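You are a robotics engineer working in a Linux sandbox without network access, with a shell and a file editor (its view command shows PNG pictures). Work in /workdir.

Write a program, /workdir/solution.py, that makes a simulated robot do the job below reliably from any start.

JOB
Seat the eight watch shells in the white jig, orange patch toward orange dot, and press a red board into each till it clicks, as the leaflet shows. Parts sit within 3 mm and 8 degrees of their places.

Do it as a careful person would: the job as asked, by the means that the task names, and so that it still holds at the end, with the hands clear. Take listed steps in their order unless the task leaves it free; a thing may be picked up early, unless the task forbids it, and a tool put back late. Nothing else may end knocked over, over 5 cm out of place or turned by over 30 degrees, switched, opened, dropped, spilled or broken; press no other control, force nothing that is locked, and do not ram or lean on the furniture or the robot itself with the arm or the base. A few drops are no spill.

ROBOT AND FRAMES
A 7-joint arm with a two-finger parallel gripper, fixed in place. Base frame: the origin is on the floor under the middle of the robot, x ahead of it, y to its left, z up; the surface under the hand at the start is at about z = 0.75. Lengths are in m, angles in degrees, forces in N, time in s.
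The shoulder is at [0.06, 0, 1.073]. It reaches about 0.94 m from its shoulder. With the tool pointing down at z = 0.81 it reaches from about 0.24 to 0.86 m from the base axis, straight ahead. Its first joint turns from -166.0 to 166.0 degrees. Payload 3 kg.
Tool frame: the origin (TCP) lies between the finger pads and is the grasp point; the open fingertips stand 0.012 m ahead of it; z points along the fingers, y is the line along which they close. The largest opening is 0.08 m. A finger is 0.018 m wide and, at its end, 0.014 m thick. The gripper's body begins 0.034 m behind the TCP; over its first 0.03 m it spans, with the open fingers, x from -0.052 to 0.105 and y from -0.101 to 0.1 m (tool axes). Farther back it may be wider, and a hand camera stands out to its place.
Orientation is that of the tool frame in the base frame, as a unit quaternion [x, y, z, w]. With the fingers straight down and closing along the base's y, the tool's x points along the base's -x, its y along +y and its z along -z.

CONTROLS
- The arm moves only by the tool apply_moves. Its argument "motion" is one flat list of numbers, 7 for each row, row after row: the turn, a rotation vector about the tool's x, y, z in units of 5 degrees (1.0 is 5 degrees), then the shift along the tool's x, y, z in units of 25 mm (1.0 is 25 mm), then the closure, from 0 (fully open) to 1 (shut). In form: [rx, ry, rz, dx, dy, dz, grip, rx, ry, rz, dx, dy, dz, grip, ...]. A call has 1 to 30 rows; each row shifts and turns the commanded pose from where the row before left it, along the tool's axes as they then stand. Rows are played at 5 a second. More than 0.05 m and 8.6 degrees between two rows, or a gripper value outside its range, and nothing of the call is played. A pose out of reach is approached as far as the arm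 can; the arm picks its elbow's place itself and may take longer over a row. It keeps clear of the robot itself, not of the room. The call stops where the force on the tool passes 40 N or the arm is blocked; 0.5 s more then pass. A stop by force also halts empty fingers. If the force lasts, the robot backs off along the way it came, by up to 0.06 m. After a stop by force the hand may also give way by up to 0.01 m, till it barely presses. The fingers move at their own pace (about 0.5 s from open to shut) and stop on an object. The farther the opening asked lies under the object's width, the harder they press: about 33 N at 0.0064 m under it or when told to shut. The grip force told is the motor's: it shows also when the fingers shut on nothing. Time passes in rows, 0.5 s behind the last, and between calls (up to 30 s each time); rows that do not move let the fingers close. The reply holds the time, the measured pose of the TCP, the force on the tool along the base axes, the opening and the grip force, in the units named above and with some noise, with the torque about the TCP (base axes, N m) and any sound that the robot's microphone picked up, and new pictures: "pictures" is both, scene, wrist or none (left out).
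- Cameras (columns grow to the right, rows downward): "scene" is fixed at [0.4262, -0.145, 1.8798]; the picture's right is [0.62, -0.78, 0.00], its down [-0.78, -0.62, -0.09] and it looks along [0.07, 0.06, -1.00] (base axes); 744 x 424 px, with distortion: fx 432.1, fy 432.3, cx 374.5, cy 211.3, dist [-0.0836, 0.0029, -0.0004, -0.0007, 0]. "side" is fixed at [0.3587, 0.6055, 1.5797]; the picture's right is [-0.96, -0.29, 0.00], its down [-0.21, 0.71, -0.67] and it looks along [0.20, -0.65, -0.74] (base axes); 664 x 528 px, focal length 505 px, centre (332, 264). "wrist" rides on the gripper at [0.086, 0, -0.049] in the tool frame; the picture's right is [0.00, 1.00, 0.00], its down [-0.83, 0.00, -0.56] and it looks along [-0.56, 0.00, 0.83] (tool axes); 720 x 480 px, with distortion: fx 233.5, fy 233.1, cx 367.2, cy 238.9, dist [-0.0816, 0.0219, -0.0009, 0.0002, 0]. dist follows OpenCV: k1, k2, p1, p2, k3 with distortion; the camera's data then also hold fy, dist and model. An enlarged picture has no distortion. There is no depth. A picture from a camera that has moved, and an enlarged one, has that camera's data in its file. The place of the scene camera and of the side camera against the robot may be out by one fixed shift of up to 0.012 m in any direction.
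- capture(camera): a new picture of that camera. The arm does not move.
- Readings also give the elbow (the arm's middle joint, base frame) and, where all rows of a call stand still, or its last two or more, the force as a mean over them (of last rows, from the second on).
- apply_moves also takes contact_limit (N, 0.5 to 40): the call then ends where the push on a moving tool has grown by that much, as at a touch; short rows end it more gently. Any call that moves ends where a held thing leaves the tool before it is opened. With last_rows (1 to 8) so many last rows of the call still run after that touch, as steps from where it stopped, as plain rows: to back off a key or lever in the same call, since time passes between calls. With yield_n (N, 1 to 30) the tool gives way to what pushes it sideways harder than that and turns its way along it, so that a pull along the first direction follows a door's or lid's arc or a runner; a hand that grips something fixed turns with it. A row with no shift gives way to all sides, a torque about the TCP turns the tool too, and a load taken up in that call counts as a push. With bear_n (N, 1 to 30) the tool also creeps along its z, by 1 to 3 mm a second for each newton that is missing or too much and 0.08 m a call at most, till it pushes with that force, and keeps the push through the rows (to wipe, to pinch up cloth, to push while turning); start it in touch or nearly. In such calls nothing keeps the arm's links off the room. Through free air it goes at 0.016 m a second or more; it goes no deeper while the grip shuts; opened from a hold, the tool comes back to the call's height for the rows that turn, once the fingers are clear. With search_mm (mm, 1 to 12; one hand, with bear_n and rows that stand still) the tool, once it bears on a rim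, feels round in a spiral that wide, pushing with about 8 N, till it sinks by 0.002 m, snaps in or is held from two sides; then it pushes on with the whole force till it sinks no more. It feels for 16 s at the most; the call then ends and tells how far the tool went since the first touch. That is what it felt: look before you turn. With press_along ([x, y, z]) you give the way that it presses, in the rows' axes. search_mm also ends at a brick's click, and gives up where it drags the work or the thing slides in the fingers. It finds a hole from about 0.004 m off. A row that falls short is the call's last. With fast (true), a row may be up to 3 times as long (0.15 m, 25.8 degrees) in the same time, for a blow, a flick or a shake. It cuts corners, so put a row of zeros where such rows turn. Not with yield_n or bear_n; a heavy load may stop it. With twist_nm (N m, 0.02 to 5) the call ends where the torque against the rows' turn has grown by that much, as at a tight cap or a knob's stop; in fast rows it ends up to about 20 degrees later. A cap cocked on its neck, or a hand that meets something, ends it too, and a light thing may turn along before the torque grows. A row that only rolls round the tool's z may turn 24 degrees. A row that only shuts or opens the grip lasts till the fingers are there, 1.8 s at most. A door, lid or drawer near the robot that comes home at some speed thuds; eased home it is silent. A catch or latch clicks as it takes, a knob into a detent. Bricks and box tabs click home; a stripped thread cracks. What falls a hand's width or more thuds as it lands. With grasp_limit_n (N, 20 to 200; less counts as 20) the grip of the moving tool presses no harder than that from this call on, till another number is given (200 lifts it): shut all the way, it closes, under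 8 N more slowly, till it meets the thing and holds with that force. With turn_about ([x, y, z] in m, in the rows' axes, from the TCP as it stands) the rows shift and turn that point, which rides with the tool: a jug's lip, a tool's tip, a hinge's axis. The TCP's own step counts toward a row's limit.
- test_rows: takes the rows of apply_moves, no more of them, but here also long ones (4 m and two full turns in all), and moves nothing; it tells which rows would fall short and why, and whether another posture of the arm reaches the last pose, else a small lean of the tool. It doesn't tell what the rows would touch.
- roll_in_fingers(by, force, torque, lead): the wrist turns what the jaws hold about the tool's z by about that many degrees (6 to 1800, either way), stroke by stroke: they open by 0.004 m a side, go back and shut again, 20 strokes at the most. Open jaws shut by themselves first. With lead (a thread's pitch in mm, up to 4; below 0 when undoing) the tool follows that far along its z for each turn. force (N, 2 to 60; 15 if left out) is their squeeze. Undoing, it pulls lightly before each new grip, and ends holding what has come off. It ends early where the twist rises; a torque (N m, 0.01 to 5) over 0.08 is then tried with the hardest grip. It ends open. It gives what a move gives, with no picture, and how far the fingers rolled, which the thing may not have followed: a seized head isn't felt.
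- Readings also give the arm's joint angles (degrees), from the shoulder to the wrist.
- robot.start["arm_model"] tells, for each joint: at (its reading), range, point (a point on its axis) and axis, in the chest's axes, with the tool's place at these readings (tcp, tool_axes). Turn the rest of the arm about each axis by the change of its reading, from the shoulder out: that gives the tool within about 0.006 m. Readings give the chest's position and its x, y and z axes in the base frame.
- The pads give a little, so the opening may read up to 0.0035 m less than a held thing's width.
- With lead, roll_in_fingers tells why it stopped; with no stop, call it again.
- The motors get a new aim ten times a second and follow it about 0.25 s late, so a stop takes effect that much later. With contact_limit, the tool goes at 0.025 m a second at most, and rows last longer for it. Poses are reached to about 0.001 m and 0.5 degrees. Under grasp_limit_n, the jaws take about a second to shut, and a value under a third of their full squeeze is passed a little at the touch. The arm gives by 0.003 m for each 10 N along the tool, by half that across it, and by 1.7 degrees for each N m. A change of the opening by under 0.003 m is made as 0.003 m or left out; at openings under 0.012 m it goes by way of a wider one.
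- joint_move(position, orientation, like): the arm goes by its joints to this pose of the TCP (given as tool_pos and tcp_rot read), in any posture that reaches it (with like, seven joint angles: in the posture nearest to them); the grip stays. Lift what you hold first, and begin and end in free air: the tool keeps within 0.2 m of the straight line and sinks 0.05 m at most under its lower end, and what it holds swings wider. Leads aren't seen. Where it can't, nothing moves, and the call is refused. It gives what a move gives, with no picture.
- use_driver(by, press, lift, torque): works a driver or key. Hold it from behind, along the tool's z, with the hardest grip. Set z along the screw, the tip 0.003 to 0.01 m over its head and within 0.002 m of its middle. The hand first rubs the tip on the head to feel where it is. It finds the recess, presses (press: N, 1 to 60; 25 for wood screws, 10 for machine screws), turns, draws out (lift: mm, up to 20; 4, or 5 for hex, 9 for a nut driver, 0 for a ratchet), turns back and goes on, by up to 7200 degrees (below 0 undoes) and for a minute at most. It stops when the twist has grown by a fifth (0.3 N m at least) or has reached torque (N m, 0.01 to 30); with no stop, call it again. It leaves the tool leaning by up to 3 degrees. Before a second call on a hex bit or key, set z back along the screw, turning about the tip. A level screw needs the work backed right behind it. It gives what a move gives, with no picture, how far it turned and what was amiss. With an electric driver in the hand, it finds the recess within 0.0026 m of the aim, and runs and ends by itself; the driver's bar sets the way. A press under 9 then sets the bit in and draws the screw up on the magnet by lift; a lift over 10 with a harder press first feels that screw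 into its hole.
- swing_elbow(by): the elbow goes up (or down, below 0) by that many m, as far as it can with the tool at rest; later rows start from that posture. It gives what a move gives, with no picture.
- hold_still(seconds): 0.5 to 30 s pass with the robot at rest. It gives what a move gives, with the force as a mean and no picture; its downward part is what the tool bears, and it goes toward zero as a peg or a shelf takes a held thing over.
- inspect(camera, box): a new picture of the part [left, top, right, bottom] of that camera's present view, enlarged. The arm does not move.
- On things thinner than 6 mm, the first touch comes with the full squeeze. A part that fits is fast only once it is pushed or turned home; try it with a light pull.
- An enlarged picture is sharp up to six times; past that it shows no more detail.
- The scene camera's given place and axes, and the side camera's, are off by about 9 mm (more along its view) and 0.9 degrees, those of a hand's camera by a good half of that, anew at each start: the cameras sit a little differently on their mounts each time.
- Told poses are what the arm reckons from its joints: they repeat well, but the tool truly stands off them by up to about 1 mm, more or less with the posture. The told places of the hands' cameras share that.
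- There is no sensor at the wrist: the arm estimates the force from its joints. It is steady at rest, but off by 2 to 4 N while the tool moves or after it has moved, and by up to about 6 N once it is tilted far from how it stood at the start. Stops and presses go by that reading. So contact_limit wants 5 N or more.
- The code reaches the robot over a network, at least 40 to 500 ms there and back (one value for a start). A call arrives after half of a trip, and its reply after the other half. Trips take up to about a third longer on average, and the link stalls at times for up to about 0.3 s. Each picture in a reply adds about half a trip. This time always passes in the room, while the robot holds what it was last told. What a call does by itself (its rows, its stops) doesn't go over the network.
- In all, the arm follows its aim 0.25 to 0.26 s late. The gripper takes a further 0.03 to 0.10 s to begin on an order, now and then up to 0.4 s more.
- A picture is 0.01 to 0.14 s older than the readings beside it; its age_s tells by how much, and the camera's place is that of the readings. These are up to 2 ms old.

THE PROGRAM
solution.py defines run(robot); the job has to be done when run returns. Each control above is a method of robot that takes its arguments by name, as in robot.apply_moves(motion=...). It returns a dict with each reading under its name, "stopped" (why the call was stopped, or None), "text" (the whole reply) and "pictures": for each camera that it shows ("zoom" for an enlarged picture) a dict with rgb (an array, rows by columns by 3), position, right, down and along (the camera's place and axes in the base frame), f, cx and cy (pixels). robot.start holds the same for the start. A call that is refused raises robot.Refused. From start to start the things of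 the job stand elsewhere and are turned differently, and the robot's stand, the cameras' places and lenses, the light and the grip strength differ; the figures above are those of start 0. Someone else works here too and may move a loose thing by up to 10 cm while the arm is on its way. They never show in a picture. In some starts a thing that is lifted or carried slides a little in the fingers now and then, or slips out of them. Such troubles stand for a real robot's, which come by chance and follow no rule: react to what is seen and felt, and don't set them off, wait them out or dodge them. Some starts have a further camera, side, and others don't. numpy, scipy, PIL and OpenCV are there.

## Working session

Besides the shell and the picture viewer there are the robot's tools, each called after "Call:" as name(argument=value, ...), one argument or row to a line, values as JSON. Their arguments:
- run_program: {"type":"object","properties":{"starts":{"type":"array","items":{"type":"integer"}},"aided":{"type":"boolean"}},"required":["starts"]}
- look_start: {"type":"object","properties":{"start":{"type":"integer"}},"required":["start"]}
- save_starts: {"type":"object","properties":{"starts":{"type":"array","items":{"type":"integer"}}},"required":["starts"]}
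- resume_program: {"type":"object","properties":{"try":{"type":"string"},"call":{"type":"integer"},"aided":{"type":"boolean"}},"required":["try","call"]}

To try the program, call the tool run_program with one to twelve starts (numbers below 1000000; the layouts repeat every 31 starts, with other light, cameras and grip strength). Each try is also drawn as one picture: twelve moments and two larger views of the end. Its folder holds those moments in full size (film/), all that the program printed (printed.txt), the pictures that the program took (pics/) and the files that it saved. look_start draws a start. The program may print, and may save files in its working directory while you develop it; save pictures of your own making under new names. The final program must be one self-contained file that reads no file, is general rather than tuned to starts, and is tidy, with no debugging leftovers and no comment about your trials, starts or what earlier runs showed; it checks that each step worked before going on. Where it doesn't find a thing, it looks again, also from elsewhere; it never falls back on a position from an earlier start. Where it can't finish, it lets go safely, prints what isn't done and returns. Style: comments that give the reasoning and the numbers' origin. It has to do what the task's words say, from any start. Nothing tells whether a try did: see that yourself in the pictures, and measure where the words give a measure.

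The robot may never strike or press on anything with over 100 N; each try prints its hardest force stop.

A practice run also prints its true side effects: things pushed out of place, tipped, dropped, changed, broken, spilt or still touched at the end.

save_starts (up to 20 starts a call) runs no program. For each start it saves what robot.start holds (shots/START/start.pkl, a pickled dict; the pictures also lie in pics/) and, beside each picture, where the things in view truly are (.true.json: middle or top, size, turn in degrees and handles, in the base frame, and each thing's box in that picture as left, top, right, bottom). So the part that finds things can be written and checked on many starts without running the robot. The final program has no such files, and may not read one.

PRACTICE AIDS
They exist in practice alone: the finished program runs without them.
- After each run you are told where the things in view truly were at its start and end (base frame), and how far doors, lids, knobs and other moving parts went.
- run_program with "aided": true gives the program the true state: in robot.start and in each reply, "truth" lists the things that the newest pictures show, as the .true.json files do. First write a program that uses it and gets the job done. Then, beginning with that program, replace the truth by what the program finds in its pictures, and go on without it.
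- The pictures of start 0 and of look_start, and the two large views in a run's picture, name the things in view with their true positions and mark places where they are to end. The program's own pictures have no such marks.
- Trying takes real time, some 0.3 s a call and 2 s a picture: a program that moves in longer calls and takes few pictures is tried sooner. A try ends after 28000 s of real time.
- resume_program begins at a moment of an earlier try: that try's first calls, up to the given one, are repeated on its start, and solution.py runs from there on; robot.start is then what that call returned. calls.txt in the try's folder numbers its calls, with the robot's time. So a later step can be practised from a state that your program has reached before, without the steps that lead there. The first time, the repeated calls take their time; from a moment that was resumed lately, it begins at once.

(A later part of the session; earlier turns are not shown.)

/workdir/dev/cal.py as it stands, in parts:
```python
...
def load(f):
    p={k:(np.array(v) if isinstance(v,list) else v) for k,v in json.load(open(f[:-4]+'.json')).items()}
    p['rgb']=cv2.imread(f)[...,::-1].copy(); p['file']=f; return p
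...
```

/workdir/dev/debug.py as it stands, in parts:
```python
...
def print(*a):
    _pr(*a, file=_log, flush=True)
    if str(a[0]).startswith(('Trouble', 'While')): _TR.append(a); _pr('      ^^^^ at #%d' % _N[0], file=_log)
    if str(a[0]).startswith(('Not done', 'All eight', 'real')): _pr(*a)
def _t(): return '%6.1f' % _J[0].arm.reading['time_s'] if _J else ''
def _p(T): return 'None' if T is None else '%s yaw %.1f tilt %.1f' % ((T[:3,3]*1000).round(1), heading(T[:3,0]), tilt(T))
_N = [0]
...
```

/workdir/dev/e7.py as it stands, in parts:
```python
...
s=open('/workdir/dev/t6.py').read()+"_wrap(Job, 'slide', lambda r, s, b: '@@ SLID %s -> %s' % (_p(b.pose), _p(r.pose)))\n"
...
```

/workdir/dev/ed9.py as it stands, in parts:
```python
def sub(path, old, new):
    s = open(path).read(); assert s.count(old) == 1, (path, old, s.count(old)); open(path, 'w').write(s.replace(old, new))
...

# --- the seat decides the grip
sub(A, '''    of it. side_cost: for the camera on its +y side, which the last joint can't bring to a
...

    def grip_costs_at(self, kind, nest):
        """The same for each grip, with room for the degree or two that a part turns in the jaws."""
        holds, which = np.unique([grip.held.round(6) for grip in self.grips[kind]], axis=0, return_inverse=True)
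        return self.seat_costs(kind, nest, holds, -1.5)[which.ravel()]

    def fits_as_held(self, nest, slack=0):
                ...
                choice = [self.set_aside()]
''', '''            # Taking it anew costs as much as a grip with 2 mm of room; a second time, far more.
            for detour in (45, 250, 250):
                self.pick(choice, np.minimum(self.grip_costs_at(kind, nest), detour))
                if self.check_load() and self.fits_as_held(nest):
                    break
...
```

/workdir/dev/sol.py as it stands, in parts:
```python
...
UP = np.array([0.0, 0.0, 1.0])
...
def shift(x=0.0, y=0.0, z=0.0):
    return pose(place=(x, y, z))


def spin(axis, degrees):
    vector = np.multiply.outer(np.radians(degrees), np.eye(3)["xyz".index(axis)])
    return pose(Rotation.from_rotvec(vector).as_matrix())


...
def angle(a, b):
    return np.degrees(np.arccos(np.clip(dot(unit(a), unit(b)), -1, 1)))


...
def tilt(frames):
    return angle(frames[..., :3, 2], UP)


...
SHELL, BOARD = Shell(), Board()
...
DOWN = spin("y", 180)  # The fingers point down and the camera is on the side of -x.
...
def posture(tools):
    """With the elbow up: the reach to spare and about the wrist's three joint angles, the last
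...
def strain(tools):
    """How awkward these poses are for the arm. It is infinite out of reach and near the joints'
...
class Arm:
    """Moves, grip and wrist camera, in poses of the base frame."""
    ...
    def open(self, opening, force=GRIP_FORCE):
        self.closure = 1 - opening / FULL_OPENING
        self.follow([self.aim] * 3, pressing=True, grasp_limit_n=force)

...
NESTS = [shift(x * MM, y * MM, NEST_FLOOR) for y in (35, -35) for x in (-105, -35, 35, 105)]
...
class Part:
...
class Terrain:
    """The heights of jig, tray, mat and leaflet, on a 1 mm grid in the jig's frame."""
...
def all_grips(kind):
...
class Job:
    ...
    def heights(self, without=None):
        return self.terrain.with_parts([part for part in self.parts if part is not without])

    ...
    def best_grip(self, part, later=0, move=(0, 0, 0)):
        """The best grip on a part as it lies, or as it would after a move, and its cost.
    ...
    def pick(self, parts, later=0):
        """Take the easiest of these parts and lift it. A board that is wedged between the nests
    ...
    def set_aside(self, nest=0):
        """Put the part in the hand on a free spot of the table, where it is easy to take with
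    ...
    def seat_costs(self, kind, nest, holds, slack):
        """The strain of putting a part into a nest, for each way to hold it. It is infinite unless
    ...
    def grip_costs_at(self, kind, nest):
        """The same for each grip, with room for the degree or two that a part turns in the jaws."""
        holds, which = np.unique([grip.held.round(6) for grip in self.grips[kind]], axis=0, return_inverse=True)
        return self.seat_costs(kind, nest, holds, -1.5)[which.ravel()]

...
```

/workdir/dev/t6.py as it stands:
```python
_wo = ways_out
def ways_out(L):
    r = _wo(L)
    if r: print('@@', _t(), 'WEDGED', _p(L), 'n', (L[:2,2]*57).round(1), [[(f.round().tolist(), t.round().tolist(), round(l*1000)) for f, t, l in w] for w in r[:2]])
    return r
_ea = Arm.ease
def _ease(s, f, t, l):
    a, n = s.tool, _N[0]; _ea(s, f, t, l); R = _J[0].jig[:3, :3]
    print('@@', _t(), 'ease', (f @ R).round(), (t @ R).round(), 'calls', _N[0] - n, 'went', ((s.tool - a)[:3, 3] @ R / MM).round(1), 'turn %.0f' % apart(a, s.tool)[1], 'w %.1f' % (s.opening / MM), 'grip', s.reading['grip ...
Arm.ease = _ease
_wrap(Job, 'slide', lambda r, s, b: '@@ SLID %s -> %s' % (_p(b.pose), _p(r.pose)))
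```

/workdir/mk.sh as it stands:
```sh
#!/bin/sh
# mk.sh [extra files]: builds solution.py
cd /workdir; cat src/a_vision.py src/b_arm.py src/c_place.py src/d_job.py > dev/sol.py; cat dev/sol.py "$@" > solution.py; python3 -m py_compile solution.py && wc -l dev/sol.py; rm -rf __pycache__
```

```bash
cd /workdir && cat > dev/ga.py <<'EOF'
import sys, pickle, time, types
sys.path.insert(0, 'dev')
from sol import *
np.set_printoptions(suppress=True, linewidth=200)
S = pickle.load(open('runs/040_start30/survey2.pkl', 'rb'))
G = {k: all_grips(k) for k in (SHELL, BOARD)}
class Done(Exception): pass
rng = np.random.default_rng(0)
for x, y, yaw in ((0.61, 0.353, -90), (0.61, 0.153, -90), (0.61, -0.047, -90), (0.71, 0.152, -90), (0.71, 0, -90), (0.535, 0.469, -45), (0.104, -0.56, 180), (0.61, -0.3, -90), (0.56, 0.25, -90)):
    j = Job.__new__(Job); j.grips = G; j.failed_grips = []
    j.jig = shift(x, y, 0.762) @ spin('z', yaw); j.terrain = Terrain(j.jig)
    j.terrain.heights = np.float32(cv2.imdecode(S['heights'], -1) / 10000 + 0.00005); j.terrain.heights += j.terrain.table - j.terrain.heights.min()
    bad = n = 0; worst = 0; t0 = time.time(); seatc = []
    for kind in (SHELL, BOARD):
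        for nest in (0, 3, 4, 7):
            j.parts = [Part(SHELL, j.jig @ NESTS[m], m) for m in range(8) if kind is BOARD or m < nest]
            j.parts += [Part(BOARD, j.jig @ NESTS[m] @ shift(z=0.0043), m) for m in range(nest if kind is BOARD else min(nest, 1))]
            later = j.grip_costs_at(kind, nest); seatc.append(round(float(np.min(later + [g.cost for g in G[kind]])), 1))
            for gi in rng.choice(np.flatnonzero(~np.isfinite(later)), 3):
                g = G[kind][gi]
                j.arm = types.SimpleNamespace(tool=j.jig @ shift(rng.uniform(-.35, .35), rng.uniform(-.1, .1), 0.05) @ DOWN, opening=g.width)
                j.load = Part(kind, g.held); out = []
                def tr(goal): out.append(shift(z=-0.03) @ goal); raise Done
                j.travel = tr
                try: j.set_aside(nest)
                except Done: pass
                except Trouble as e: print('   ', e); bad += 1; continue
                j.arm.tool = out[0]; p = Part(kind, out[0] @ g.held); j.load = None
                g2, c = j.best_grip(p, np.minimum(later, 250)); n += 1; worst = max(worst, c)
                if g2 is None or not np.isfinite(later[G[kind].index(g2)]): bad += 1; print('   bad', kind.name, nest, p.place, c)
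    print((x, y, yaw), 'n', n, 'bad', bad, 'worst cost %.0f' % worst, 'seat', seatc, 't %.1f' % (time.time() - t0))
EOF
ls runs/040_start30/*.pkl | head -3; python3 dev/ga.py
```

```text
runs/040_start30/survey11.pkl
runs/040_start30/survey14.pkl
runs/040_start30/survey17.pkl
(0.61, 0.353, -90) n 24 bad 0 worst cost 13 seat [0.0, 0.0, 0.0, 0.0, 0.0, 0.0, 0.0, 0.0] t 2.8
(0.61, 0.153, -90) n 24 bad 0 worst cost 12 seat [0.0, 0.0, 0.0, 1.3, 0.0, 0.0, 0.0, 0.0] t 2.7
(0.61, -0.047, -90) n 24 bad 0 worst cost 14 seat [0.0, 0.0, 1.2, 0.0, 0.0, 0.0, 0.0, 0.0] t 2.5
(0.71, 0.152, -90) n 24 bad 0 worst cost 9 seat [0.0, 0.0, 0.0, 0.0, 0.0, 0.0, 0.0, 0.0] t 2.6
(0.71, 0, -90) n 24 bad 0 worst cost 12 seat [0.0, 0.0, 0.0, 0.0, 0.0, 0.0, 0.0, 0.0] t 2.6
(0.535, 0.469, -45) n 24 bad 0 worst cost 11 seat [0.0, 0.0, 0.0, 0.0, 0.0, 0.0, 0.0, 0.0] t 2.7
(0.104, -0.56, 180) n 24 bad 0 worst cost 10 seat [0.0, 0.0, 0.0, 0.2, 0.0, 0.0, 0.0, 0.0] t 3.0
(0.61, -0.3, -90) n 24 bad 0 worst cost 14 seat [0.0, 0.0, 0.0, 0.0, 0.0, 3.8, 0.0, 0.0] t 2.8
(0.56, 0.25, -90) n 24 bad 0 worst cost 14 seat [0.0, 0.0, 0.0, 3.2, 0.0, 0.0, 0.0, 0.0] t 2.8
```

```bash
cd /workdir && python3 - <<'EOF'
exec(open('dev/ed9.py').read().split('# --- the seat')[0])
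sub(D, '''    def grip_costs_at(self, kind, nest):
        """The same for each grip, with room for the degree or two that a part turns in the jaws."""
        holds, which = np.unique([grip.held.round(6) for grip in self.grips[kind]], axis=0, return_inverse=True)
        return self.seat_costs(kind, nest, holds, -1.5)[which.ravel()]
''', '''    def grip_costs_at(self, kind, nest, detour=250):
        """The same for each grip, with room for the degree or two that a part turns in the jaws.
        A grip that can't put it in costs the detour of taking it anew."""
        holds = [grip.held.round(6) for grip in self.grips[kind]]
        holds, which = np.unique(holds, axis=0, return_inverse=True)
        return np.minimum(self.seat_costs(kind, nest, holds, -1.5)[which.ravel()], detour)
''')
sub(D, '''            # Taking it anew costs as much as a grip with 2 mm of room; a second time, far more.
            for detour in (45, 250, 250):
                self.pick(choice, np.minimum(self.grip_costs_at(kind, nest), detour))
''', '''            # One detour counts as much as a grip with 2 mm of room; a further one, far more.
            for detour in (45, 250, 250):
                self.pick(choice, self.grip_costs_at(kind, nest, detour))
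''')
EOF
cat > dev/t11.py <<'EOF'
_fah = Job.fits_as_held
def _fits(s, nest, slack=0):
    r = _fah(s, nest, slack)
    if not r:
        kind = s.load.kind
        tool = NESTS[nest] @ shift(z=kind.seat_z) @ inv(s.load.pose)
        print('@@', _t(), 'NOFIT nest', nest, kind.name, 'slack', slack, 'axis %.1f tilt %.1f cam %.1f' % (abs(angle(tool[:3, 1], np.array(kind.grips[0][0])) - 90), tilt(tool), angle(tool[:3, 0], UP)),
              'strain', strain(s.jig @ tool).round(), np.round(posture(s.jig @ tool), 2))
    return r
Job.fits_as_held = _fits
_fol = Arm.follow
def _follow(s, poses, *a, **k):
    r = _fol(s, poses, *a, **k)
    if 'out of reach' in s.reading['text']: print('@@', _t(), '#%d' % _N[0], 'REACH goal', _p(poses[-1] @ DOWN), np.round(posture(poses[-1]), 3), [l for l in s.reading['text'].split('\n') if 'reach' in l or 'joint' in l])
    return r
Arm.follow = _follow
EOF
./mk.sh dev/debug.py dev/t6.py dev/t11.py
```

```text
1582 dev/sol.py
```

Call:
run_program(
  starts=[30,317,371,341,345,352,353,354,355,356,357,367],
)

```text
start 30: the program crashed; ended at 182 s after 85 calls; force stops 0; side effects: kit shell is still touched; picture: runs/041_start30/film.png
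truly, at the start (base frame, m): bare watch shell middle [0.456, 0.691, 0.759], turned -89.0 degrees; bare watch shell middle [0.447, 0.617, 0.759], turned -96.0 degrees; bare watch shell middle [0.512, 0.684, 0.759], turned 72.0 degrees; bare watch shell middle [0.503, 0.611, 0.759], turned -99.0 degrees; bare watch shell middle [0.567, 0.678, 0.759], turned -108.0 degrees; bare watch shell middle [0.558, 0.604, 0.759], turned 87.0 degrees; bare watch shell middle [0.623, 0.671, 0.759], turned -98.0 degrees; bare watch shell middle [0.614, 0.598, 0.759], turned -87.0 degrees; red watch board middle [0.771, 0.279, 0.761], turned 83.0 degrees; red watch board middle [0.461, 0.17, 0.761], turned -11.0 degrees; red watch board middle [0.441, 0.093, 0.761], turned -67.0 degrees; red watch board middle [0.694, -0.065, 0.769], turned 56.0 degrees; red watch board middle [0.667, 0.193, 0.771], turned -158.0 degrees; red watch board middle [0.528, -0.043, 0.77], turned -146.0 degrees; red watch board middle [0.556, 0.175, 0.761], turned 131.0 degrees; red watch board middle [0.825, -0.059, 0.761], turned -151.0 degrees
truly, at the end (base frame, m): bare watch shell middle [0.456, 0.691, 0.759], turned -89.0 degrees; bare watch shell middle [0.447, 0.617, 0.759], turned -96.0 degrees; bare watch shell middle [0.512, 0.684, 0.759], turned 73.0 degrees; bare watch shell middle [0.502, 0.611, 0.793], turned -99.0 degrees; bare watch shell middle [0.567, 0.678, 0.759], turned -108.0 degrees; bare watch shell middle [0.558, 0.604, 0.759], turned 87.0 degrees; bare watch shell middle [0.623, 0.671, 0.759], turned -98.0 degrees; bare watch shell middle [0.614, 0.598, 0.759], turned -87.0 degrees; red watch board middle [0.771, 0.279, 0.761], turned 83.0 degrees; red watch board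 middle [0.461, 0.17, 0.761], turned -11.0 degrees; red watch board middle [0.441, 0.093, 0.761], turned -67.0 degrees; red watch board middle [0.694, -0.065, 0.769], turned 56.0 degrees; red watch board middle [0.471, 0.262, 0.761], turned -45.0 degrees; red watch board middle [0.528, -0.043, 0.77], turned -146.0 degrees; red watch board middle [0.556, 0.175, 0.761], turned 131.0 degrees; red watch board middle [0.825, -0.059, 0.761], turned -151.0 degrees
Traceback (most recent call last):
  File "solution.py", line 1652, in run
    _run(_R(robot)); print('real', round(_time.time() - t), 'cpu', round(_time.process_time() - c), 'troubles', len(_TR))
    ~~~~^^^^^^^^^^^
  File "solution.py", line 1578, in run
    left = Job(robot).work()
  File "solution.py", line 1568, in work
    self.fill(*step)
    ~~~~~~~~~^^^^^^^
  File "solution.py", line 1602, in g
    r = f(*a, **k)
  File "solution.py", line 1513, in fill
    self.pick(choice, self.grip_costs_at(kind, nest, detour))
    ~~~~~~~~~^^^^^^^^^^^^^^^^^^^^^^^^^^^^^^^^^^^^^^^^^^^^^^^^
  File "solution.py", line 1604, in g
    s = after(r, *a, **k)
TypeError: <lambda>() takes 3 positional arguments but 4 were given

start 317: the program crashed; ended at 123 s after 70 calls; force stops 0; side effects: kit shell is still touched; picture: runs/041_start317/film.png
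truly, at the start (base frame, m): bare watch shell middle [0.484, 0.579, 0.759], turned -97.0 degrees; bare watch shell middle [0.465, 0.507, 0.759], turned -104.0 degrees; bare watch shell middle [0.538, 0.564, 0.759], turned 65.0 degrees; bare watch shell middle [0.519, 0.493, 0.759], turned -107.0 degrees; bare watch shell middle [0.592, 0.55, 0.759], turned -116.0 degrees; bare watch shell middle [0.574, 0.479, 0.759], turned 79.0 degrees; bare watch shell middle [0.647, 0.536, 0.759], turned -106.0 degrees; bare watch shell middle [0.628, 0.464, 0.759], turned -95.0 degrees; red watch board middle [0.492, -0.028, 0.761], turned -43.0 degrees; red watch board middle [0.822, -0.214, 0.761], turned 91.0 degrees; red watch board middle [0.827, -0.125, 0.761], turned -100.0 degrees; red watch board middle [0.759, 0.07, 0.761], turned 68.0 degrees; red watch board middle [0.514, -0.221, 0.768], turned -39.0 degrees; red watch board middle [0.742, -0.079, 0.762], turned -109.0 degrees; red watch board middle [0.718, 0.176, 0.761], turned 61.0 degrees; red watch board middle [0.635, -0.119, 0.765], turned -173.0 degrees
truly, at the end (base frame, m): bare watch shell middle [0.484, 0.579, 0.759], turned -97.0 degrees; bare watch shell middle [0.465, 0.507, 0.759], turned -104.0 degrees; bare watch shell middle [0.538, 0.564, 0.759], turned 65.0 degrees; bare watch shell middle [0.521, 0.493, 0.793], turned -107.0 degrees; bare watch shell middle [0.592, 0.55, 0.759], turned -116.0 degrees; bare watch shell middle [0.574, 0.479, 0.759], turned 79.0 degrees; bare watch shell middle [0.647, 0.536, 0.759], turned -106.0 degrees; bare watch shell middle [0.628, 0.464, 0.759], turned -95.0 degrees; red watch board middle [0.492, -0.028, 0.761], turned -43.0 degrees; red watch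 board middle [0.822, -0.214, 0.761], turned 91.0 degrees; red watch board middle [0.827, -0.125, 0.761], turned -100.0 degrees; red watch board middle [0.759, 0.07, 0.761], turned 68.0 degrees; red watch board middle [0.514, -0.221, 0.768], turned -39.0 degrees; red watch board middle [0.742, -0.079, 0.762], turned -109.0 degrees; red watch board middle [0.718, 0.176, 0.761], turned 61.0 degrees; red watch board middle [0.635, -0.119, 0.765], turned -173.0 degrees
Traceback (most recent call last):
  File "solution.py", line 1652, in run
    _run(_R(robot)); print('real', round(_time.time() - t), 'cpu', round(_time.process_time() - c), 'troubles', len(_TR))
    ~~~~^^^^^^^^^^^
  File "solution.py", line 1578, in run
    left = Job(robot).work()
  File "solution.py", line 1568, in work
    self.fill(*step)
    ~~~~~~~~~^^^^^^^
  File "solution.py", line 1602, in g
    r = f(*a, **k)
  File "solution.py", line 1513, in fill
    self.pick(choice, self.grip_costs_at(kind, nest, detour))
    ~~~~~~~~~^^^^^^^^^^^^^^^^^^^^^^^^^^^^^^^^^^^^^^^^^^^^^^^^
  File "solution.py", line 1604, in g
    s = after(r, *a, **k)
TypeError: <lambda>() takes 3 positional arguments but 4 were given

start 371: the program crashed; ended at 180 s after 84 calls; force stops 0; side effects: kit shell is still touched; picture: runs/041_start371/film.png
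truly, at the start (base frame, m): bare watch shell middle [0.456, 0.691, 0.759], turned -89.0 degrees; bare watch shell middle [0.447, 0.617, 0.759], turned -96.0 degrees; bare watch shell middle [0.512, 0.684, 0.759], turned 72.0 degrees; bare watch shell middle [0.503, 0.611, 0.759], turned -99.0 degrees; bare watch shell middle [0.567, 0.678, 0.759], turned -108.0 degrees; bare watch shell middle [0.558, 0.604, 0.759], turned 87.0 degrees; bare watch shell middle [0.623, 0.671, 0.759], turned -98.0 degrees; bare watch shell middle [0.614, 0.598, 0.759], turned -87.0 degrees; red watch board middle [0.771, 0.279, 0.761], turned 83.0 degrees; red watch board middle [0.461, 0.17, 0.761], turned -11.0 degrees; red watch board middle [0.441, 0.093, 0.761], turned -67.0 degrees; red watch board middle [0.694, -0.065, 0.769], turned 56.0 degrees; red watch board middle [0.667, 0.193, 0.771], turned -158.0 degrees; red watch board middle [0.528, -0.043, 0.77], turned -146.0 degrees; red watch board middle [0.556, 0.175, 0.761], turned 131.0 degrees; red watch board middle [0.825, -0.059, 0.761], turned -151.0 degrees
truly, at the end (base frame, m): bare watch shell middle [0.456, 0.691, 0.759], turned -89.0 degrees; bare watch shell middle [0.447, 0.617, 0.759], turned -96.0 degrees; bare watch shell middle [0.512, 0.684, 0.759], turned 72.0 degrees; bare watch shell middle [0.503, 0.61, 0.791], turned -99.0 degrees; bare watch shell middle [0.567, 0.678, 0.759], turned -108.0 degrees; bare watch shell middle [0.558, 0.604, 0.759], turned 87.0 degrees; bare watch shell middle [0.623, 0.671, 0.759], turned -98.0 degrees; bare watch shell middle [0.614, 0.598, 0.759], turned -87.0 degrees; red watch board middle [0.771, 0.279, 0.761], turned 83.0 degrees; red watch board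 middle [0.461, 0.17, 0.761], turned -11.0 degrees; red watch board middle [0.441, 0.093, 0.761], turned -67.0 degrees; red watch board middle [0.694, -0.065, 0.769], turned 56.0 degrees; red watch board middle [0.47, 0.263, 0.761], turned -45.0 degrees; red watch board middle [0.528, -0.043, 0.77], turned -146.0 degrees; red watch board middle [0.556, 0.175, 0.761], turned 131.0 degrees; red watch board middle [0.825, -0.059, 0.761], turned -151.0 degrees
Traceback (most recent call last):
  File "solution.py", line 1652, in run
    _run(_R(robot)); print('real', round(_time.time() - t), 'cpu', round(_time.process_time() - c), 'troubles', len(_TR))
    ~~~~^^^^^^^^^^^
  File "solution.py", line 1578, in run
    left = Job(robot).work()
  File "solution.py", line 1568, in work
    self.fill(*step)
    ~~~~~~~~~^^^^^^^
  File "solution.py", line 1602, in g
    r = f(*a, **k)
  File "solution.py", line 1513, in fill
    self.pick(choice, self.grip_costs_at(kind, nest, detour))
    ~~~~~~~~~^^^^^^^^^^^^^^^^^^^^^^^^^^^^^^^^^^^^^^^^^^^^^^^^
  File "solution.py", line 1604, in g
    s = after(r, *a, **k)
TypeError: <lambda>() takes 3 positional arguments but 4 were given

start 341: the program crashed; ended at 168 s after 88 calls; force stops 0; side effects: kit shell is still touched; picture: runs/041_start341/film.png
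truly, at the start (base frame, m): bare watch shell middle [0.496, 0.304, 0.759], turned -56.0 degrees; bare watch shell middle [0.529, 0.237, 0.759], turned -63.0 degrees; bare watch shell middle [0.546, 0.329, 0.759], turned 106.0 degrees; bare watch shell middle [0.579, 0.263, 0.759], turned -66.0 degrees; bare watch shell middle [0.596, 0.354, 0.759], turned -74.0 degrees; bare watch shell middle [0.629, 0.288, 0.759], turned 120.0 degrees; bare watch shell middle [0.646, 0.379, 0.759], turned -65.0 degrees; bare watch shell middle [0.679, 0.313, 0.759], turned -54.0 degrees; red watch board middle [0.505, -0.211, 0.765], turned -50.0 degrees; red watch board middle [0.659, -0.528, 0.761], turned 76.0 degrees; red watch board middle [0.708, -0.456, 0.766], turned -17.0 degrees; red watch board middle [0.58, -0.423, 0.771], turned 114.0 degrees; red watch board middle [0.639, -0.185, 0.775], turned 157.0 degrees; red watch board middle [0.552, -0.523, 0.761], turned 18.0 degrees; red watch board middle [0.739, -0.09, 0.761], turned 39.0 degrees; red watch board middle [0.746, -0.268, 0.763], turned 145.0 degrees
truly, at the end (base frame, m): bare watch shell middle [0.496, 0.304, 0.759], turned -56.0 degrees; bare watch shell middle [0.529, 0.237, 0.759], turned -63.0 degrees; bare watch shell middle [0.546, 0.329, 0.759], turned 106.0 degrees; bare watch shell middle [0.579, 0.263, 0.759], turned -66.0 degrees; bare watch shell middle [0.596, 0.354, 0.759], turned -74.0 degrees; bare watch shell middle [0.629, 0.289, 0.79], turned 120.0 degrees; bare watch shell middle [0.646, 0.379, 0.759], turned -65.0 degrees; bare watch shell middle [0.679, 0.313, 0.759], turned -54.0 degrees; red watch board middle [0.505, -0.211, 0.765], turned -50.0 degrees; red watch board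 middle [0.659, -0.528, 0.761], turned 76.0 degrees; red watch board middle [0.708, -0.456, 0.766], turned -17.0 degrees; red watch board middle [0.58, -0.423, 0.771], turned 114.0 degrees; red watch board middle [0.462, -0.114, 0.761], turned -90.0 degrees; red watch board middle [0.552, -0.523, 0.761], turned 18.0 degrees; red watch board middle [0.739, -0.09, 0.761], turned 39.0 degrees; red watch board middle [0.746, -0.268, 0.763], turned 145.0 degrees
Traceback (most recent call last):
  File "solution.py", line 1652, in run
    _run(_R(robot)); print('real', round(_time.time() - t), 'cpu', round(_time.process_time() - c), 'troubles', len(_TR))
    ~~~~^^^^^^^^^^^
  File "solution.py", line 1578, in run
    left = Job(robot).work()
  File "solution.py", line 1568, in work
    self.fill(*step)
    ~~~~~~~~~^^^^^^^
  File "solution.py", line 1602, in g
    r = f(*a, **k)
  File "solution.py", line 1513, in fill
    self.pick(choice, self.grip_costs_at(kind, nest, detour))
    ~~~~~~~~~^^^^^^^^^^^^^^^^^^^^^^^^^^^^^^^^^^^^^^^^^^^^^^^^
  File "solution.py", line 1604, in g
    s = after(r, *a, **k)
TypeError: <lambda>() takes 3 positional arguments but 4 were given

start 345: the program crashed; ended at 158 s after 87 calls; force stops 0; side effects: kit shell is still touched; picture: runs/041_start345/film.png
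truly, at the start (base frame, m): bare watch shell middle [0.449, 0.336, 0.759], turned -70.0 degrees; bare watch shell middle [0.465, 0.264, 0.759], turned -77.0 degrees; bare watch shell middle [0.504, 0.348, 0.759], turned 92.0 degrees; bare watch shell middle [0.52, 0.276, 0.759], turned -80.0 degrees; bare watch shell middle [0.559, 0.36, 0.759], turned -88.0 degrees; bare watch shell middle [0.575, 0.288, 0.759], turned 106.0 degrees; bare watch shell middle [0.613, 0.373, 0.759], turned -79.0 degrees; bare watch shell middle [0.629, 0.3, 0.759], turned -68.0 degrees; red watch board middle [0.422, -0.235, 0.762], turned -67.0 degrees; red watch board middle [0.451, -0.448, 0.765], turned 81.0 degrees; red watch board middle [0.41, -0.314, 0.767], turned -132.0 degrees; red watch board middle [0.533, -0.069, 0.773], turned -54.0 degrees; red watch board middle [0.581, -0.468, 0.761], turned -12.0 degrees; red watch board middle [0.529, -0.335, 0.767], turned 19.0 degrees; red watch board middle [0.719, -0.079, 0.761], turned -38.0 degrees; red watch board middle [0.632, -0.191, 0.761], turned 95.0 degrees
truly, at the end (base frame, m): bare watch shell middle [0.449, 0.336, 0.759], turned -70.0 degrees; bare watch shell middle [0.465, 0.264, 0.759], turned -77.0 degrees; bare watch shell middle [0.504, 0.348, 0.759], turned 92.0 degrees; bare watch shell middle [0.52, 0.276, 0.759], turned -80.0 degrees; bare watch shell middle [0.558, 0.361, 0.789], turned -88.0 degrees; bare watch shell middle [0.575, 0.288, 0.759], turned 106.0 degrees; bare watch shell middle [0.613, 0.373, 0.759], turned -79.0 degrees; bare watch shell middle [0.629, 0.3, 0.759], turned -68.0 degrees; red watch board middle [0.422, -0.235, 0.762], turned -67.0 degrees; red watch board middle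 [0.451, -0.448, 0.765], turned 81.0 degrees; red watch board middle [0.41, -0.314, 0.767], turned -132.0 degrees; red watch board middle [0.462, -0.045, 0.761], turned -90.0 degrees; red watch board middle [0.581, -0.468, 0.761], turned -12.0 degrees; red watch board middle [0.529, -0.335, 0.767], turned 19.0 degrees; red watch board middle [0.719, -0.079, 0.761], turned -38.0 degrees; red watch board middle [0.632, -0.191, 0.761], turned 95.0 degrees
Traceback (most recent call last):
  File "solution.py", line 1652, in run
    _run(_R(robot)); print('real', round(_time.time() - t), 'cpu', round(_time.process_time() - c), 'troubles', len(_TR))
    ~~~~^^^^^^^^^^^
  File "solution.py", line 1578, in run
    left = Job(robot).work()
  File "solution.py", line 1568, in work
    self.fill(*step)
    ~~~~~~~~~^^^^^^^
  File "solution.py", line 1602, in g
    r = f(*a, **k)
  File "solution.py", line 1513, in fill
    self.pick(choice, self.grip_costs_at(kind, nest, detour))
    ~~~~~~~~~^^^^^^^^^^^^^^^^^^^^^^^^^^^^^^^^^^^^^^^^^^^^^^^^
  File "solution.py", line 1604, in g
    s = after(r, *a, **k)
TypeError: <lambda>() takes 3 positional arguments but 4 were given

start 352: the program crashed; ended at 156 s after 88 calls; force stops 0; side effects: kit shell is still touched; picture: runs/041_start352/film.png
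truly, at the start (base frame, m): bare watch shell middle [0.551, 0.344, 0.759], turned -79.0 degrees; bare watch shell middle [0.555, 0.27, 0.759], turned -86.0 degrees; bare watch shell middle [0.606, 0.348, 0.759], turned 83.0 degrees; bare watch shell middle [0.611, 0.274, 0.759], turned -89.0 degrees; bare watch shell middle [0.662, 0.351, 0.759], turned -97.0 degrees; bare watch shell middle [0.667, 0.277, 0.759], turned 97.0 degrees; bare watch shell middle [0.718, 0.355, 0.759], turned -88.0 degrees; bare watch shell middle [0.723, 0.281, 0.759], turned -77.0 degrees; red watch board middle [0.614, -0.374, 0.769], turned 1.0 degrees; red watch board middle [0.719, -0.462, 0.761], turned 144.0 degrees; red watch board middle [0.852, -0.325, 0.761], turned 74.0 degrees; red watch board middle [0.513, -0.124, 0.767], turned -93.0 degrees; red watch board middle [0.779, -0.319, 0.767], turned 105.0 degrees; red watch board middle [0.444, -0.17, 0.761], turned 29.0 degrees; red watch board middle [0.673, -0.212, 0.773], turned -147.0 degrees; red watch board middle [0.524, -0.37, 0.767], turned 124.0 degrees
truly, at the end (base frame, m): bare watch shell middle [0.551, 0.344, 0.759], turned -79.0 degrees; bare watch shell middle [0.555, 0.27, 0.759], turned -86.0 degrees; bare watch shell middle [0.606, 0.348, 0.759], turned 83.0 degrees; bare watch shell middle [0.611, 0.274, 0.759], turned -89.0 degrees; bare watch shell middle [0.661, 0.352, 0.79], turned -97.0 degrees; bare watch shell middle [0.667, 0.277, 0.759], turned 97.0 degrees; bare watch shell middle [0.718, 0.355, 0.759], turned -88.0 degrees; bare watch shell middle [0.723, 0.281, 0.759], turned -77.0 degrees; red watch board middle [0.614, -0.374, 0.769], turned 1.0 degrees; red watch board middle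 [0.719, -0.462, 0.761], turned 144.0 degrees; red watch board middle [0.852, -0.325, 0.761], turned 74.0 degrees; red watch board middle [0.463, -0.085, 0.761], turned -90.0 degrees; red watch board middle [0.779, -0.319, 0.767], turned 105.0 degrees; red watch board middle [0.444, -0.17, 0.761], turned 29.0 degrees; red watch board middle [0.673, -0.212, 0.773], turned -147.0 degrees; red watch board middle [0.524, -0.37, 0.767], turned 124.0 degrees
Traceback (most recent call last):
  File "solution.py", line 1652, in run
    _run(_R(robot)); print('real', round(_time.time() - t), 'cpu', round(_time.process_time() - c), 'troubles', len(_TR))
    ~~~~^^^^^^^^^^^
  File "solution.py", line 1578, in run
    left = Job(robot).work()
  File "solution.py", line 1568, in work
    self.fill(*step)
    ~~~~~~~~~^^^^^^^
  File "solution.py", line 1602, in g
    r = f(*a, **k)
  File "solution.py", line 1513, in fill
    self.pick(choice, self.grip_costs_at(kind, nest, detour))
    ~~~~~~~~~^^^^^^^^^^^^^^^^^^^^^^^^^^^^^^^^^^^^^^^^^^^^^^^^
  File "solution.py", line 1604, in g
    s = after(r, *a, **k)
TypeError: <lambda>() takes 3 positional arguments but 4 were given

start 353: the program crashed; ended at 863 s after 509 calls; force stops 0; side effects: kit shell is still touched; picture: runs/041_start353/film.png
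truly, at the start (base frame, m): bare watch shell middle [0.454, 0.31, 0.759], turned -86.0 degrees; bare watch shell middle [0.449, 0.236, 0.759], turned -93.0 degrees; bare watch shell middle [0.51, 0.306, 0.759], turned 76.0 degrees; bare watch shell middle [0.505, 0.232, 0.759], turned -96.0 degrees; bare watch shell middle [0.566, 0.303, 0.759], turned -104.0 degrees; bare watch shell middle [0.561, 0.229, 0.759], turned 90.0 degrees; bare watch shell middle [0.622, 0.299, 0.759], turned -95.0 degrees; bare watch shell middle [0.617, 0.226, 0.759], turned -84.0 degrees; red watch board middle [0.482, -0.362, 0.761], turned -91.0 degrees; red watch board middle [0.586, -0.11, 0.773], turned -169.0 degrees; red watch board middle [0.45, -0.058, 0.761], turned -41.0 degrees; red watch board middle [0.739, -0.496, 0.761], turned 3.0 degrees; red watch board middle [0.639, -0.499, 0.762], turned -23.0 degrees; red watch board middle [0.854, -0.324, 0.761], turned -171.0 degrees; red watch board middle [0.828, -0.389, 0.761], turned 75.0 degrees; red watch board middle [0.696, -0.337, 0.773], turned 123.0 degrees
truly, at the end (base frame, m): bare watch shell middle [0.454, 0.31, 0.759], turned -86.0 degrees; bare watch shell middle [0.449, 0.236, 0.759], turned -93.0 degrees; bare watch shell middle [0.51, 0.306, 0.759], turned 76.0 degrees; bare watch shell middle [0.505, 0.232, 0.759], turned -96.0 degrees; bare watch shell middle [0.566, 0.303, 0.792], turned -104.0 degrees; bare watch shell middle [0.561, 0.229, 0.759], turned 90.0 degrees; bare watch shell middle [0.622, 0.299, 0.759], turned -95.0 degrees; bare watch shell middle [0.617, 0.226, 0.759], turned -84.0 degrees; red watch board middle [0.482, -0.362, 0.761], turned -91.0 degrees; red watch board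 middle [0.584, -0.108, 0.773], turned 174.0 degrees; red watch board middle [0.45, -0.058, 0.761], turned -41.0 degrees; red watch board middle [0.739, -0.496, 0.761], turned 3.0 degrees; red watch board middle [0.639, -0.499, 0.762], turned -23.0 degrees; red watch board middle [0.854, -0.324, 0.761], turned -171.0 degrees; red watch board middle [0.828, -0.389, 0.761], turned 75.0 degrees; red watch board middle [0.696, -0.337, 0.773], turned 123.0 degrees
Traceback (most recent call last):
  File "solution.py", line 1652, in run
    _run(_R(robot)); print('real', round(_time.time() - t), 'cpu', round(_time.process_time() - c), 'troubles', len(_TR))
    ~~~~^^^^^^^^^^^
  File "solution.py", line 1578, in run
    left = Job(robot).work()
  File "solution.py", line 1568, in work
    self.fill(*step)
    ~~~~~~~~~^^^^^^^
  File "solution.py", line 1602, in g
    r = f(*a, **k)
  File "solution.py", line 1513, in fill
    self.pick(choice, self.grip_costs_at(kind, nest, detour))
    ~~~~~~~~~^^^^^^^^^^^^^^^^^^^^^^^^^^^^^^^^^^^^^^^^^^^^^^^^
  File "solution.py", line 1604, in g
    s = after(r, *a, **k)
TypeError: <lambda>() takes 3 positional arguments but 4 were given

start 354: the program crashed; ended at 182 s after 92 calls; force stops 0; side effects: kit shell is still touched; picture: runs/041_start354/film.png
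truly, at the start (base frame, m): bare watch shell middle [0.577, 0.545, 0.759], turned -78.0 degrees; bare watch shell middle [0.582, 0.471, 0.759], turned -85.0 degrees; bare watch shell middle [0.632, 0.549, 0.759], turned 84.0 degrees; bare watch shell middle [0.638, 0.475, 0.759], turned -88.0 degrees; bare watch shell middle [0.688, 0.554, 0.759], turned -96.0 degrees; bare watch shell middle [0.694, 0.48, 0.759], turned 98.0 degrees; bare watch shell middle [0.744, 0.558, 0.759], turned -87.0 degrees; bare watch shell middle [0.75, 0.484, 0.759], turned -76.0 degrees; red watch board middle [0.521, -0.039, 0.761], turned -145.0 degrees; red watch board middle [0.667, -0.334, 0.762], turned 78.0 degrees; red watch board middle [0.493, -0.183, 0.765], turned -110.0 degrees; red watch board middle [0.772, 0.099, 0.761], turned -89.0 degrees; red watch board middle [0.713, -0.236, 0.767], turned 134.0 degrees; red watch board middle [0.628, -0.012, 0.766], turned 111.0 degrees; red watch board middle [0.876, -0.182, 0.761], turned -56.0 degrees; red watch board middle [0.505, -0.263, 0.765], turned 74.0 degrees
truly, at the end (base frame, m): bare watch shell middle [0.577, 0.545, 0.759], turned -78.0 degrees; bare watch shell middle [0.582, 0.471, 0.793], turned -85.0 degrees; bare watch shell middle [0.632, 0.549, 0.759], turned 84.0 degrees; bare watch shell middle [0.638, 0.475, 0.759], turned -88.0 degrees; bare watch shell middle [0.688, 0.554, 0.759], turned -96.0 degrees; bare watch shell middle [0.694, 0.48, 0.759], turned 98.0 degrees; bare watch shell middle [0.744, 0.558, 0.759], turned -87.0 degrees; bare watch shell middle [0.75, 0.484, 0.759], turned -76.0 degrees; red watch board middle [0.521, -0.039, 0.761], turned -145.0 degrees; red watch board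 middle [0.667, -0.334, 0.762], turned 78.0 degrees; red watch board middle [0.493, -0.183, 0.765], turned -110.0 degrees; red watch board middle [0.772, 0.099, 0.761], turned -89.0 degrees; red watch board middle [0.713, -0.236, 0.767], turned 134.0 degrees; red watch board middle [0.521, 0.021, 0.761], turned -45.0 degrees; red watch board middle [0.876, -0.182, 0.761], turned -56.0 degrees; red watch board middle [0.505, -0.263, 0.765], turned 74.0 degrees
Traceback (most recent call last):
  File "solution.py", line 1652, in run
    _run(_R(robot)); print('real', round(_time.time() - t), 'cpu', round(_time.process_time() - c), 'troubles', len(_TR))
    ~~~~^^^^^^^^^^^
  File "solution.py", line 1578, in run
    left = Job(robot).work()
  File "solution.py", line 1568, in work
    self.fill(*step)
    ~~~~~~~~~^^^^^^^
  File "solution.py", line 1602, in g
    r = f(*a, **k)
  File "solution.py", line 1513, in fill
    self.pick(choice, self.grip_costs_at(kind, nest, detour))
    ~~~~~~~~~^^^^^^^^^^^^^^^^^^^^^^^^^^^^^^^^^^^^^^^^^^^^^^^^
  File "solution.py", line 1604, in g
    s = after(r, *a, **k)
TypeError: <lambda>() takes 3 positional arguments but 4 were given

start 355: the program crashed; ended at 200 s after 110 calls; force stops 0; side effects: kit shell is still touched; picture: runs/041_start355/film.png
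truly, at the start (base frame, m): bare watch shell middle [0.467, 0.243, 0.759], turned -57.0 degrees; bare watch shell middle [0.499, 0.176, 0.759], turned -64.0 degrees; bare watch shell middle [0.518, 0.267, 0.759], turned 105.0 degrees; bare watch shell middle [0.55, 0.2, 0.759], turned -67.0 degrees; bare watch shell middle [0.568, 0.291, 0.759], turned -75.0 degrees; bare watch shell middle [0.6, 0.224, 0.759], turned 119.0 degrees; bare watch shell middle [0.619, 0.315, 0.759], turned -66.0 degrees; bare watch shell middle [0.651, 0.249, 0.759], turned -55.0 degrees; red watch board middle [0.53, -0.515, 0.761], turned 0.0 degrees; red watch board middle [0.547, -0.09, 0.774], turned 95.0 degrees; red watch board middle [0.505, -0.192, 0.761], turned 62.0 degrees; red watch board middle [0.671, -0.353, 0.769], turned -138.0 degrees; red watch board middle [0.703, -0.084, 0.766], turned 106.0 degrees; red watch board middle [0.536, -0.443, 0.77], turned 151.0 degrees; red watch board middle [0.446, -0.393, 0.761], turned -6.0 degrees; red watch board middle [0.669, -0.432, 0.77], turned 88.0 degrees
truly, at the end (base frame, m): bare watch shell middle [0.467, 0.243, 0.759], turned -57.0 degrees; bare watch shell middle [0.499, 0.176, 0.759], turned -64.0 degrees; bare watch shell middle [0.518, 0.267, 0.759], turned 105.0 degrees; bare watch shell middle [0.55, 0.2, 0.759], turned -67.0 degrees; bare watch shell middle [0.568, 0.291, 0.759], turned -75.0 degrees; bare watch shell middle [0.6, 0.224, 0.759], turned 119.0 degrees; bare watch shell middle [0.619, 0.315, 0.759], turned -66.0 degrees; bare watch shell middle [0.651, 0.25, 0.793], turned -55.0 degrees; red watch board middle [0.53, -0.515, 0.761], turned 0.0 degrees; red watch board middle [0.471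, -0.077, 0.761], turned -45.0 degrees; red watch board middle [0.505, -0.192, 0.761], turned 62.0 degrees; red watch board middle [0.671, -0.353, 0.769], turned -138.0 degrees; red watch board middle [0.478, 0.006, 0.761], turned 0.0 degrees; red watch board middle [0.536, -0.443, 0.77], turned 151.0 degrees; red watch board middle [0.446, -0.393, 0.761], turned -6.0 degrees; red watch board middle [0.669, -0.432, 0.77], turned 88.0 degrees
Traceback (most recent call last):
  File "solution.py", line 1652, in run
    _run(_R(robot)); print('real', round(_time.time() - t), 'cpu', round(_time.process_time() - c), 'troubles', len(_TR))
    ~~~~^^^^^^^^^^^
  File "solution.py", line 1578, in run
    left = Job(robot).work()
  File "solution.py", line 1568, in work
    self.fill(*step)
    ~~~~~~~~~^^^^^^^
  File "solution.py", line 1602, in g
    r = f(*a, **k)
  File "solution.py", line 1513, in fill
    self.pick(choice, self.grip_costs_at(kind, nest, detour))
    ~~~~~~~~~^^^^^^^^^^^^^^^^^^^^^^^^^^^^^^^^^^^^^^^^^^^^^^^^
  File "solution.py", line 1604, in g
    s = after(r, *a, **k)
TypeError: <lambda>() takes 3 positional arguments but 4 were given

start 356: the program crashed; ended at 144 s after 68 calls; force stops 0; side effects: kit shell is still touched; picture: runs/041_start356/film.png
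truly, at the start (base frame, m): bare watch shell middle [0.516, 0.505, 0.759], turned -87.0 degrees; bare watch shell middle [0.511, 0.431, 0.759], turned -94.0 degrees; bare watch shell middle [0.572, 0.501, 0.759], turned 75.0 degrees; bare watch shell middle [0.566, 0.427, 0.759], turned -96.0 degrees; bare watch shell middle [0.627, 0.497, 0.759], turned -105.0 degrees; bare watch shell middle [0.622, 0.423, 0.759], turned 90.0 degrees; bare watch shell middle [0.683, 0.493, 0.759], turned -96.0 degrees; bare watch shell middle [0.678, 0.419, 0.759], turned -84.0 degrees; red watch board middle [0.549, -0.347, 0.761], turned 22.0 degrees; red watch board middle [0.784, -0.364, 0.761], turned 133.0 degrees; red watch board middle [0.495, 0.053, 0.761], turned -25.0 degrees; red watch board middle [0.466, -0.112, 0.761], turned -100.0 degrees; red watch board middle [0.478, -0.249, 0.761], turned 78.0 degrees; red watch board middle [0.835, -0.163, 0.761], turned -1.0 degrees; red watch board middle [0.649, -0.092, 0.761], turned 99.0 degrees; red watch board middle [0.667, -0.316, 0.765], turned 40.0 degrees
truly, at the end (base frame, m): bare watch shell middle [0.516, 0.505, 0.759], turned -87.0 degrees; bare watch shell middle [0.511, 0.431, 0.759], turned -94.0 degrees; bare watch shell middle [0.572, 0.501, 0.759], turned 75.0 degrees; bare watch shell middle [0.566, 0.427, 0.759], turned -96.0 degrees; bare watch shell middle [0.626, 0.497, 0.793], turned -105.0 degrees; bare watch shell middle [0.622, 0.423, 0.759], turned 90.0 degrees; bare watch shell middle [0.683, 0.493, 0.759], turned -96.0 degrees; bare watch shell middle [0.678, 0.419, 0.759], turned -84.0 degrees; red watch board middle [0.549, -0.347, 0.761], turned 22.0 degrees; red watch board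 middle [0.784, -0.364, 0.761], turned 133.0 degrees; red watch board middle [0.495, 0.053, 0.761], turned -25.0 degrees; red watch board middle [0.466, -0.112, 0.761], turned -100.0 degrees; red watch board middle [0.478, -0.249, 0.761], turned 78.0 degrees; red watch board middle [0.835, -0.163, 0.761], turned -1.0 degrees; red watch board middle [0.649, -0.092, 0.761], turned 99.0 degrees; red watch board middle [0.667, -0.316, 0.765], turned 40.0 degrees
Traceback (most recent call last):
  File "solution.py", line 1652, in run
    _run(_R(robot)); print('real', round(_time.time() - t), 'cpu', round(_time.process_time() - c), 'troubles', len(_TR))
    ~~~~^^^^^^^^^^^
  File "solution.py", line 1578, in run
    left = Job(robot).work()
  File "solution.py", line 1568, in work
    self.fill(*step)
    ~~~~~~~~~^^^^^^^
  File "solution.py", line 1602, in g
    r = f(*a, **k)
  File "solution.py", line 1513, in fill
    self.pick(choice, self.grip_costs_at(kind, nest, detour))
    ~~~~~~~~~^^^^^^^^^^^^^^^^^^^^^^^^^^^^^^^^^^^^^^^^^^^^^^^^
  File "solution.py", line 1604, in g
    s = after(r, *a, **k)
TypeError: <lambda>() takes 3 positional arguments but 4 were given

start 357: the program crashed; ended at 233 s after 130 calls; force stops 0; side effects: kit shell is still touched; picture: runs/041_start357/film.png
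truly, at the start (base frame, m): bare watch shell middle [0.43, 0.501, 0.759], turned -59.0 degrees; bare watch shell middle [0.46, 0.433, 0.759], turned -66.0 degrees; bare watch shell middle [0.481, 0.524, 0.759], turned 103.0 degrees; bare watch shell middle [0.511, 0.456, 0.759], turned -68.0 degrees; bare watch shell middle [0.532, 0.546, 0.759], turned -77.0 degrees; bare watch shell middle [0.562, 0.479, 0.759], turned 117.0 degrees; bare watch shell middle [0.584, 0.569, 0.759], turned -68.0 degrees; bare watch shell middle [0.614, 0.501, 0.759], turned -57.0 degrees; red watch board middle [0.697, -0.045, 0.761], turned 16.0 degrees; red watch board middle [0.712, 0.056, 0.761], turned 150.0 degrees; red watch board middle [0.54, -0.216, 0.769], turned 114.0 degrees; red watch board middle [0.735, -0.202, 0.761], turned 151.0 degrees; red watch board middle [0.825, -0.264, 0.761], turned -92.0 degrees; red watch board middle [0.591, -0.293, 0.766], turned -117.0 degrees; red watch board middle [0.771, -0.33, 0.761], turned 104.0 degrees; red watch board middle [0.469, -0.167, 0.773], turned -7.0 degrees
truly, at the end (base frame, m): bare watch shell middle [0.43, 0.501, 0.759], turned -59.0 degrees; bare watch shell middle [0.46, 0.433, 0.759], turned -66.0 degrees; bare watch shell middle [0.481, 0.524, 0.759], turned 103.0 degrees; bare watch shell middle [0.511, 0.456, 0.759], turned -68.0 degrees; bare watch shell middle [0.534, 0.546, 0.793], turned -77.0 degrees; bare watch shell middle [0.562, 0.479, 0.759], turned 117.0 degrees; bare watch shell middle [0.584, 0.569, 0.759], turned -68.0 degrees; bare watch shell middle [0.614, 0.501, 0.759], turned -57.0 degrees; red watch board middle [0.697, -0.045, 0.761], turned 16.0 degrees; red watch board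 middle [0.717, 0.088, 0.751], turned 154.0 degrees; red watch board middle [0.54, -0.216, 0.769], turned 114.0 degrees; red watch board middle [0.735, -0.202, 0.761], turned 151.0 degrees; red watch board middle [0.825, -0.264, 0.761], turned -92.0 degrees; red watch board middle [0.591, -0.293, 0.766], turned -117.0 degrees; red watch board middle [0.771, -0.33, 0.761], turned 104.0 degrees; red watch board middle [0.469, -0.167, 0.773], turned -7.0 degrees
Traceback (most recent call last):
  File "solution.py", line 1652, in run
    _run(_R(robot)); print('real', round(_time.time() - t), 'cpu', round(_time.process_time() - c), 'troubles', len(_TR))
    ~~~~^^^^^^^^^^^
  File "solution.py", line 1578, in run
    left = Job(robot).work()
  File "solution.py", line 1568, in work
    self.fill(*step)
    ~~~~~~~~~^^^^^^^
  File "solution.py", line 1602, in g
    r = f(*a, **k)
  File "solution.py", line 1513, in fill
    self.pick(choice, self.grip_costs_at(kind, nest, detour))
    ~~~~~~~~~^^^^^^^^^^^^^^^^^^^^^^^^^^^^^^^^^^^^^^^^^^^^^^^^
  File "solution.py", line 1604, in g
    s = after(r, *a, **k)
TypeError: <lambda>() takes 3 positional arguments but 4 were given

start 367: the program crashed; ended at 301 s after 151 calls; force stops 0; side effects: kit shell is still touched; picture: runs/041_start367/film.png
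truly, at the start (base frame, m): bare watch shell middle [0.536, 0.522, 0.759], turned -90.0 degrees; bare watch shell middle [0.527, 0.448, 0.759], turned -97.0 degrees; bare watch shell middle [0.592, 0.515, 0.759], turned 72.0 degrees; bare watch shell middle [0.582, 0.441, 0.759], turned -100.0 degrees; bare watch shell middle [0.647, 0.508, 0.759], turned -108.0 degrees; bare watch shell middle [0.638, 0.434, 0.759], turned 86.0 degrees; bare watch shell middle [0.703, 0.5, 0.759], turned -99.0 degrees; bare watch shell middle [0.694, 0.427, 0.759], turned -88.0 degrees; red watch board middle [0.629, 0.087, 0.773], turned -78.0 degrees; red watch board middle [0.624, -0.022, 0.761], turned 165.0 degrees; red watch board middle [0.696, 0.162, 0.772], turned 176.0 degrees; red watch board middle [0.802, -0.05, 0.762], turned -174.0 degrees; red watch board middle [0.616, -0.204, 0.767], turned -153.0 degrees; red watch board middle [0.858, 0.05, 0.761], turned -82.0 degrees; red watch board middle [0.72, 0.01, 0.773], turned 76.0 degrees; red watch board middle [0.691, -0.314, 0.761], turned -128.0 degrees
truly, at the end (base frame, m): bare watch shell middle [0.536, 0.522, 0.759], turned -90.0 degrees; bare watch shell middle [0.527, 0.448, 0.759], turned -97.0 degrees; bare watch shell middle [0.592, 0.515, 0.759], turned 72.0 degrees; bare watch shell middle [0.583, 0.441, 0.791], turned -100.0 degrees; bare watch shell middle [0.647, 0.508, 0.759], turned -108.0 degrees; bare watch shell middle [0.638, 0.434, 0.759], turned 86.0 degrees; bare watch shell middle [0.703, 0.5, 0.759], turned -99.0 degrees; bare watch shell middle [0.694, 0.427, 0.759], turned -88.0 degrees; red watch board middle [0.562, 0.026, 0.761], turned -90.0 degrees; red watch board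 middle [0.624, -0.022, 0.761], turned 165.0 degrees; red watch board middle [0.578, 0.205, 0.761], turned 0.0 degrees; red watch board middle [0.802, -0.05, 0.762], turned -174.0 degrees; red watch board middle [0.616, -0.204, 0.767], turned -153.0 degrees; red watch board middle [0.858, 0.05, 0.761], turned -82.0 degrees; red watch board middle [0.578, 0.124, 0.761], turned 0.0 degrees; red watch board middle [0.691, -0.314, 0.761], turned -128.0 degrees
Traceback (most recent call last):
  File "solution.py", line 1652, in run
    _run(_R(robot)); print('real', round(_time.time() - t), 'cpu', round(_time.process_time() - c), 'troubles', len(_TR))
    ~~~~^^^^^^^^^^^
  File "solution.py", line 1578, in run
    left = Job(robot).work()
  File "solution.py", line 1568, in work
    self.fill(*step)
    ~~~~~~~~~^^^^^^^
  File "solution.py", line 1602, in g
    r = f(*a, **k)
  File "solution.py", line 1513, in fill
    self.pick(choice, self.grip_costs_at(kind, nest, detour))
    ~~~~~~~~~^^^^^^^^^^^^^^^^^^^^^^^^^^^^^^^^^^^^^^^^^^^^^^^^
  File "solution.py", line 1604, in g
    s = after(r, *a, **k)
TypeError: <lambda>() takes 3 positional arguments but 4 were given
```

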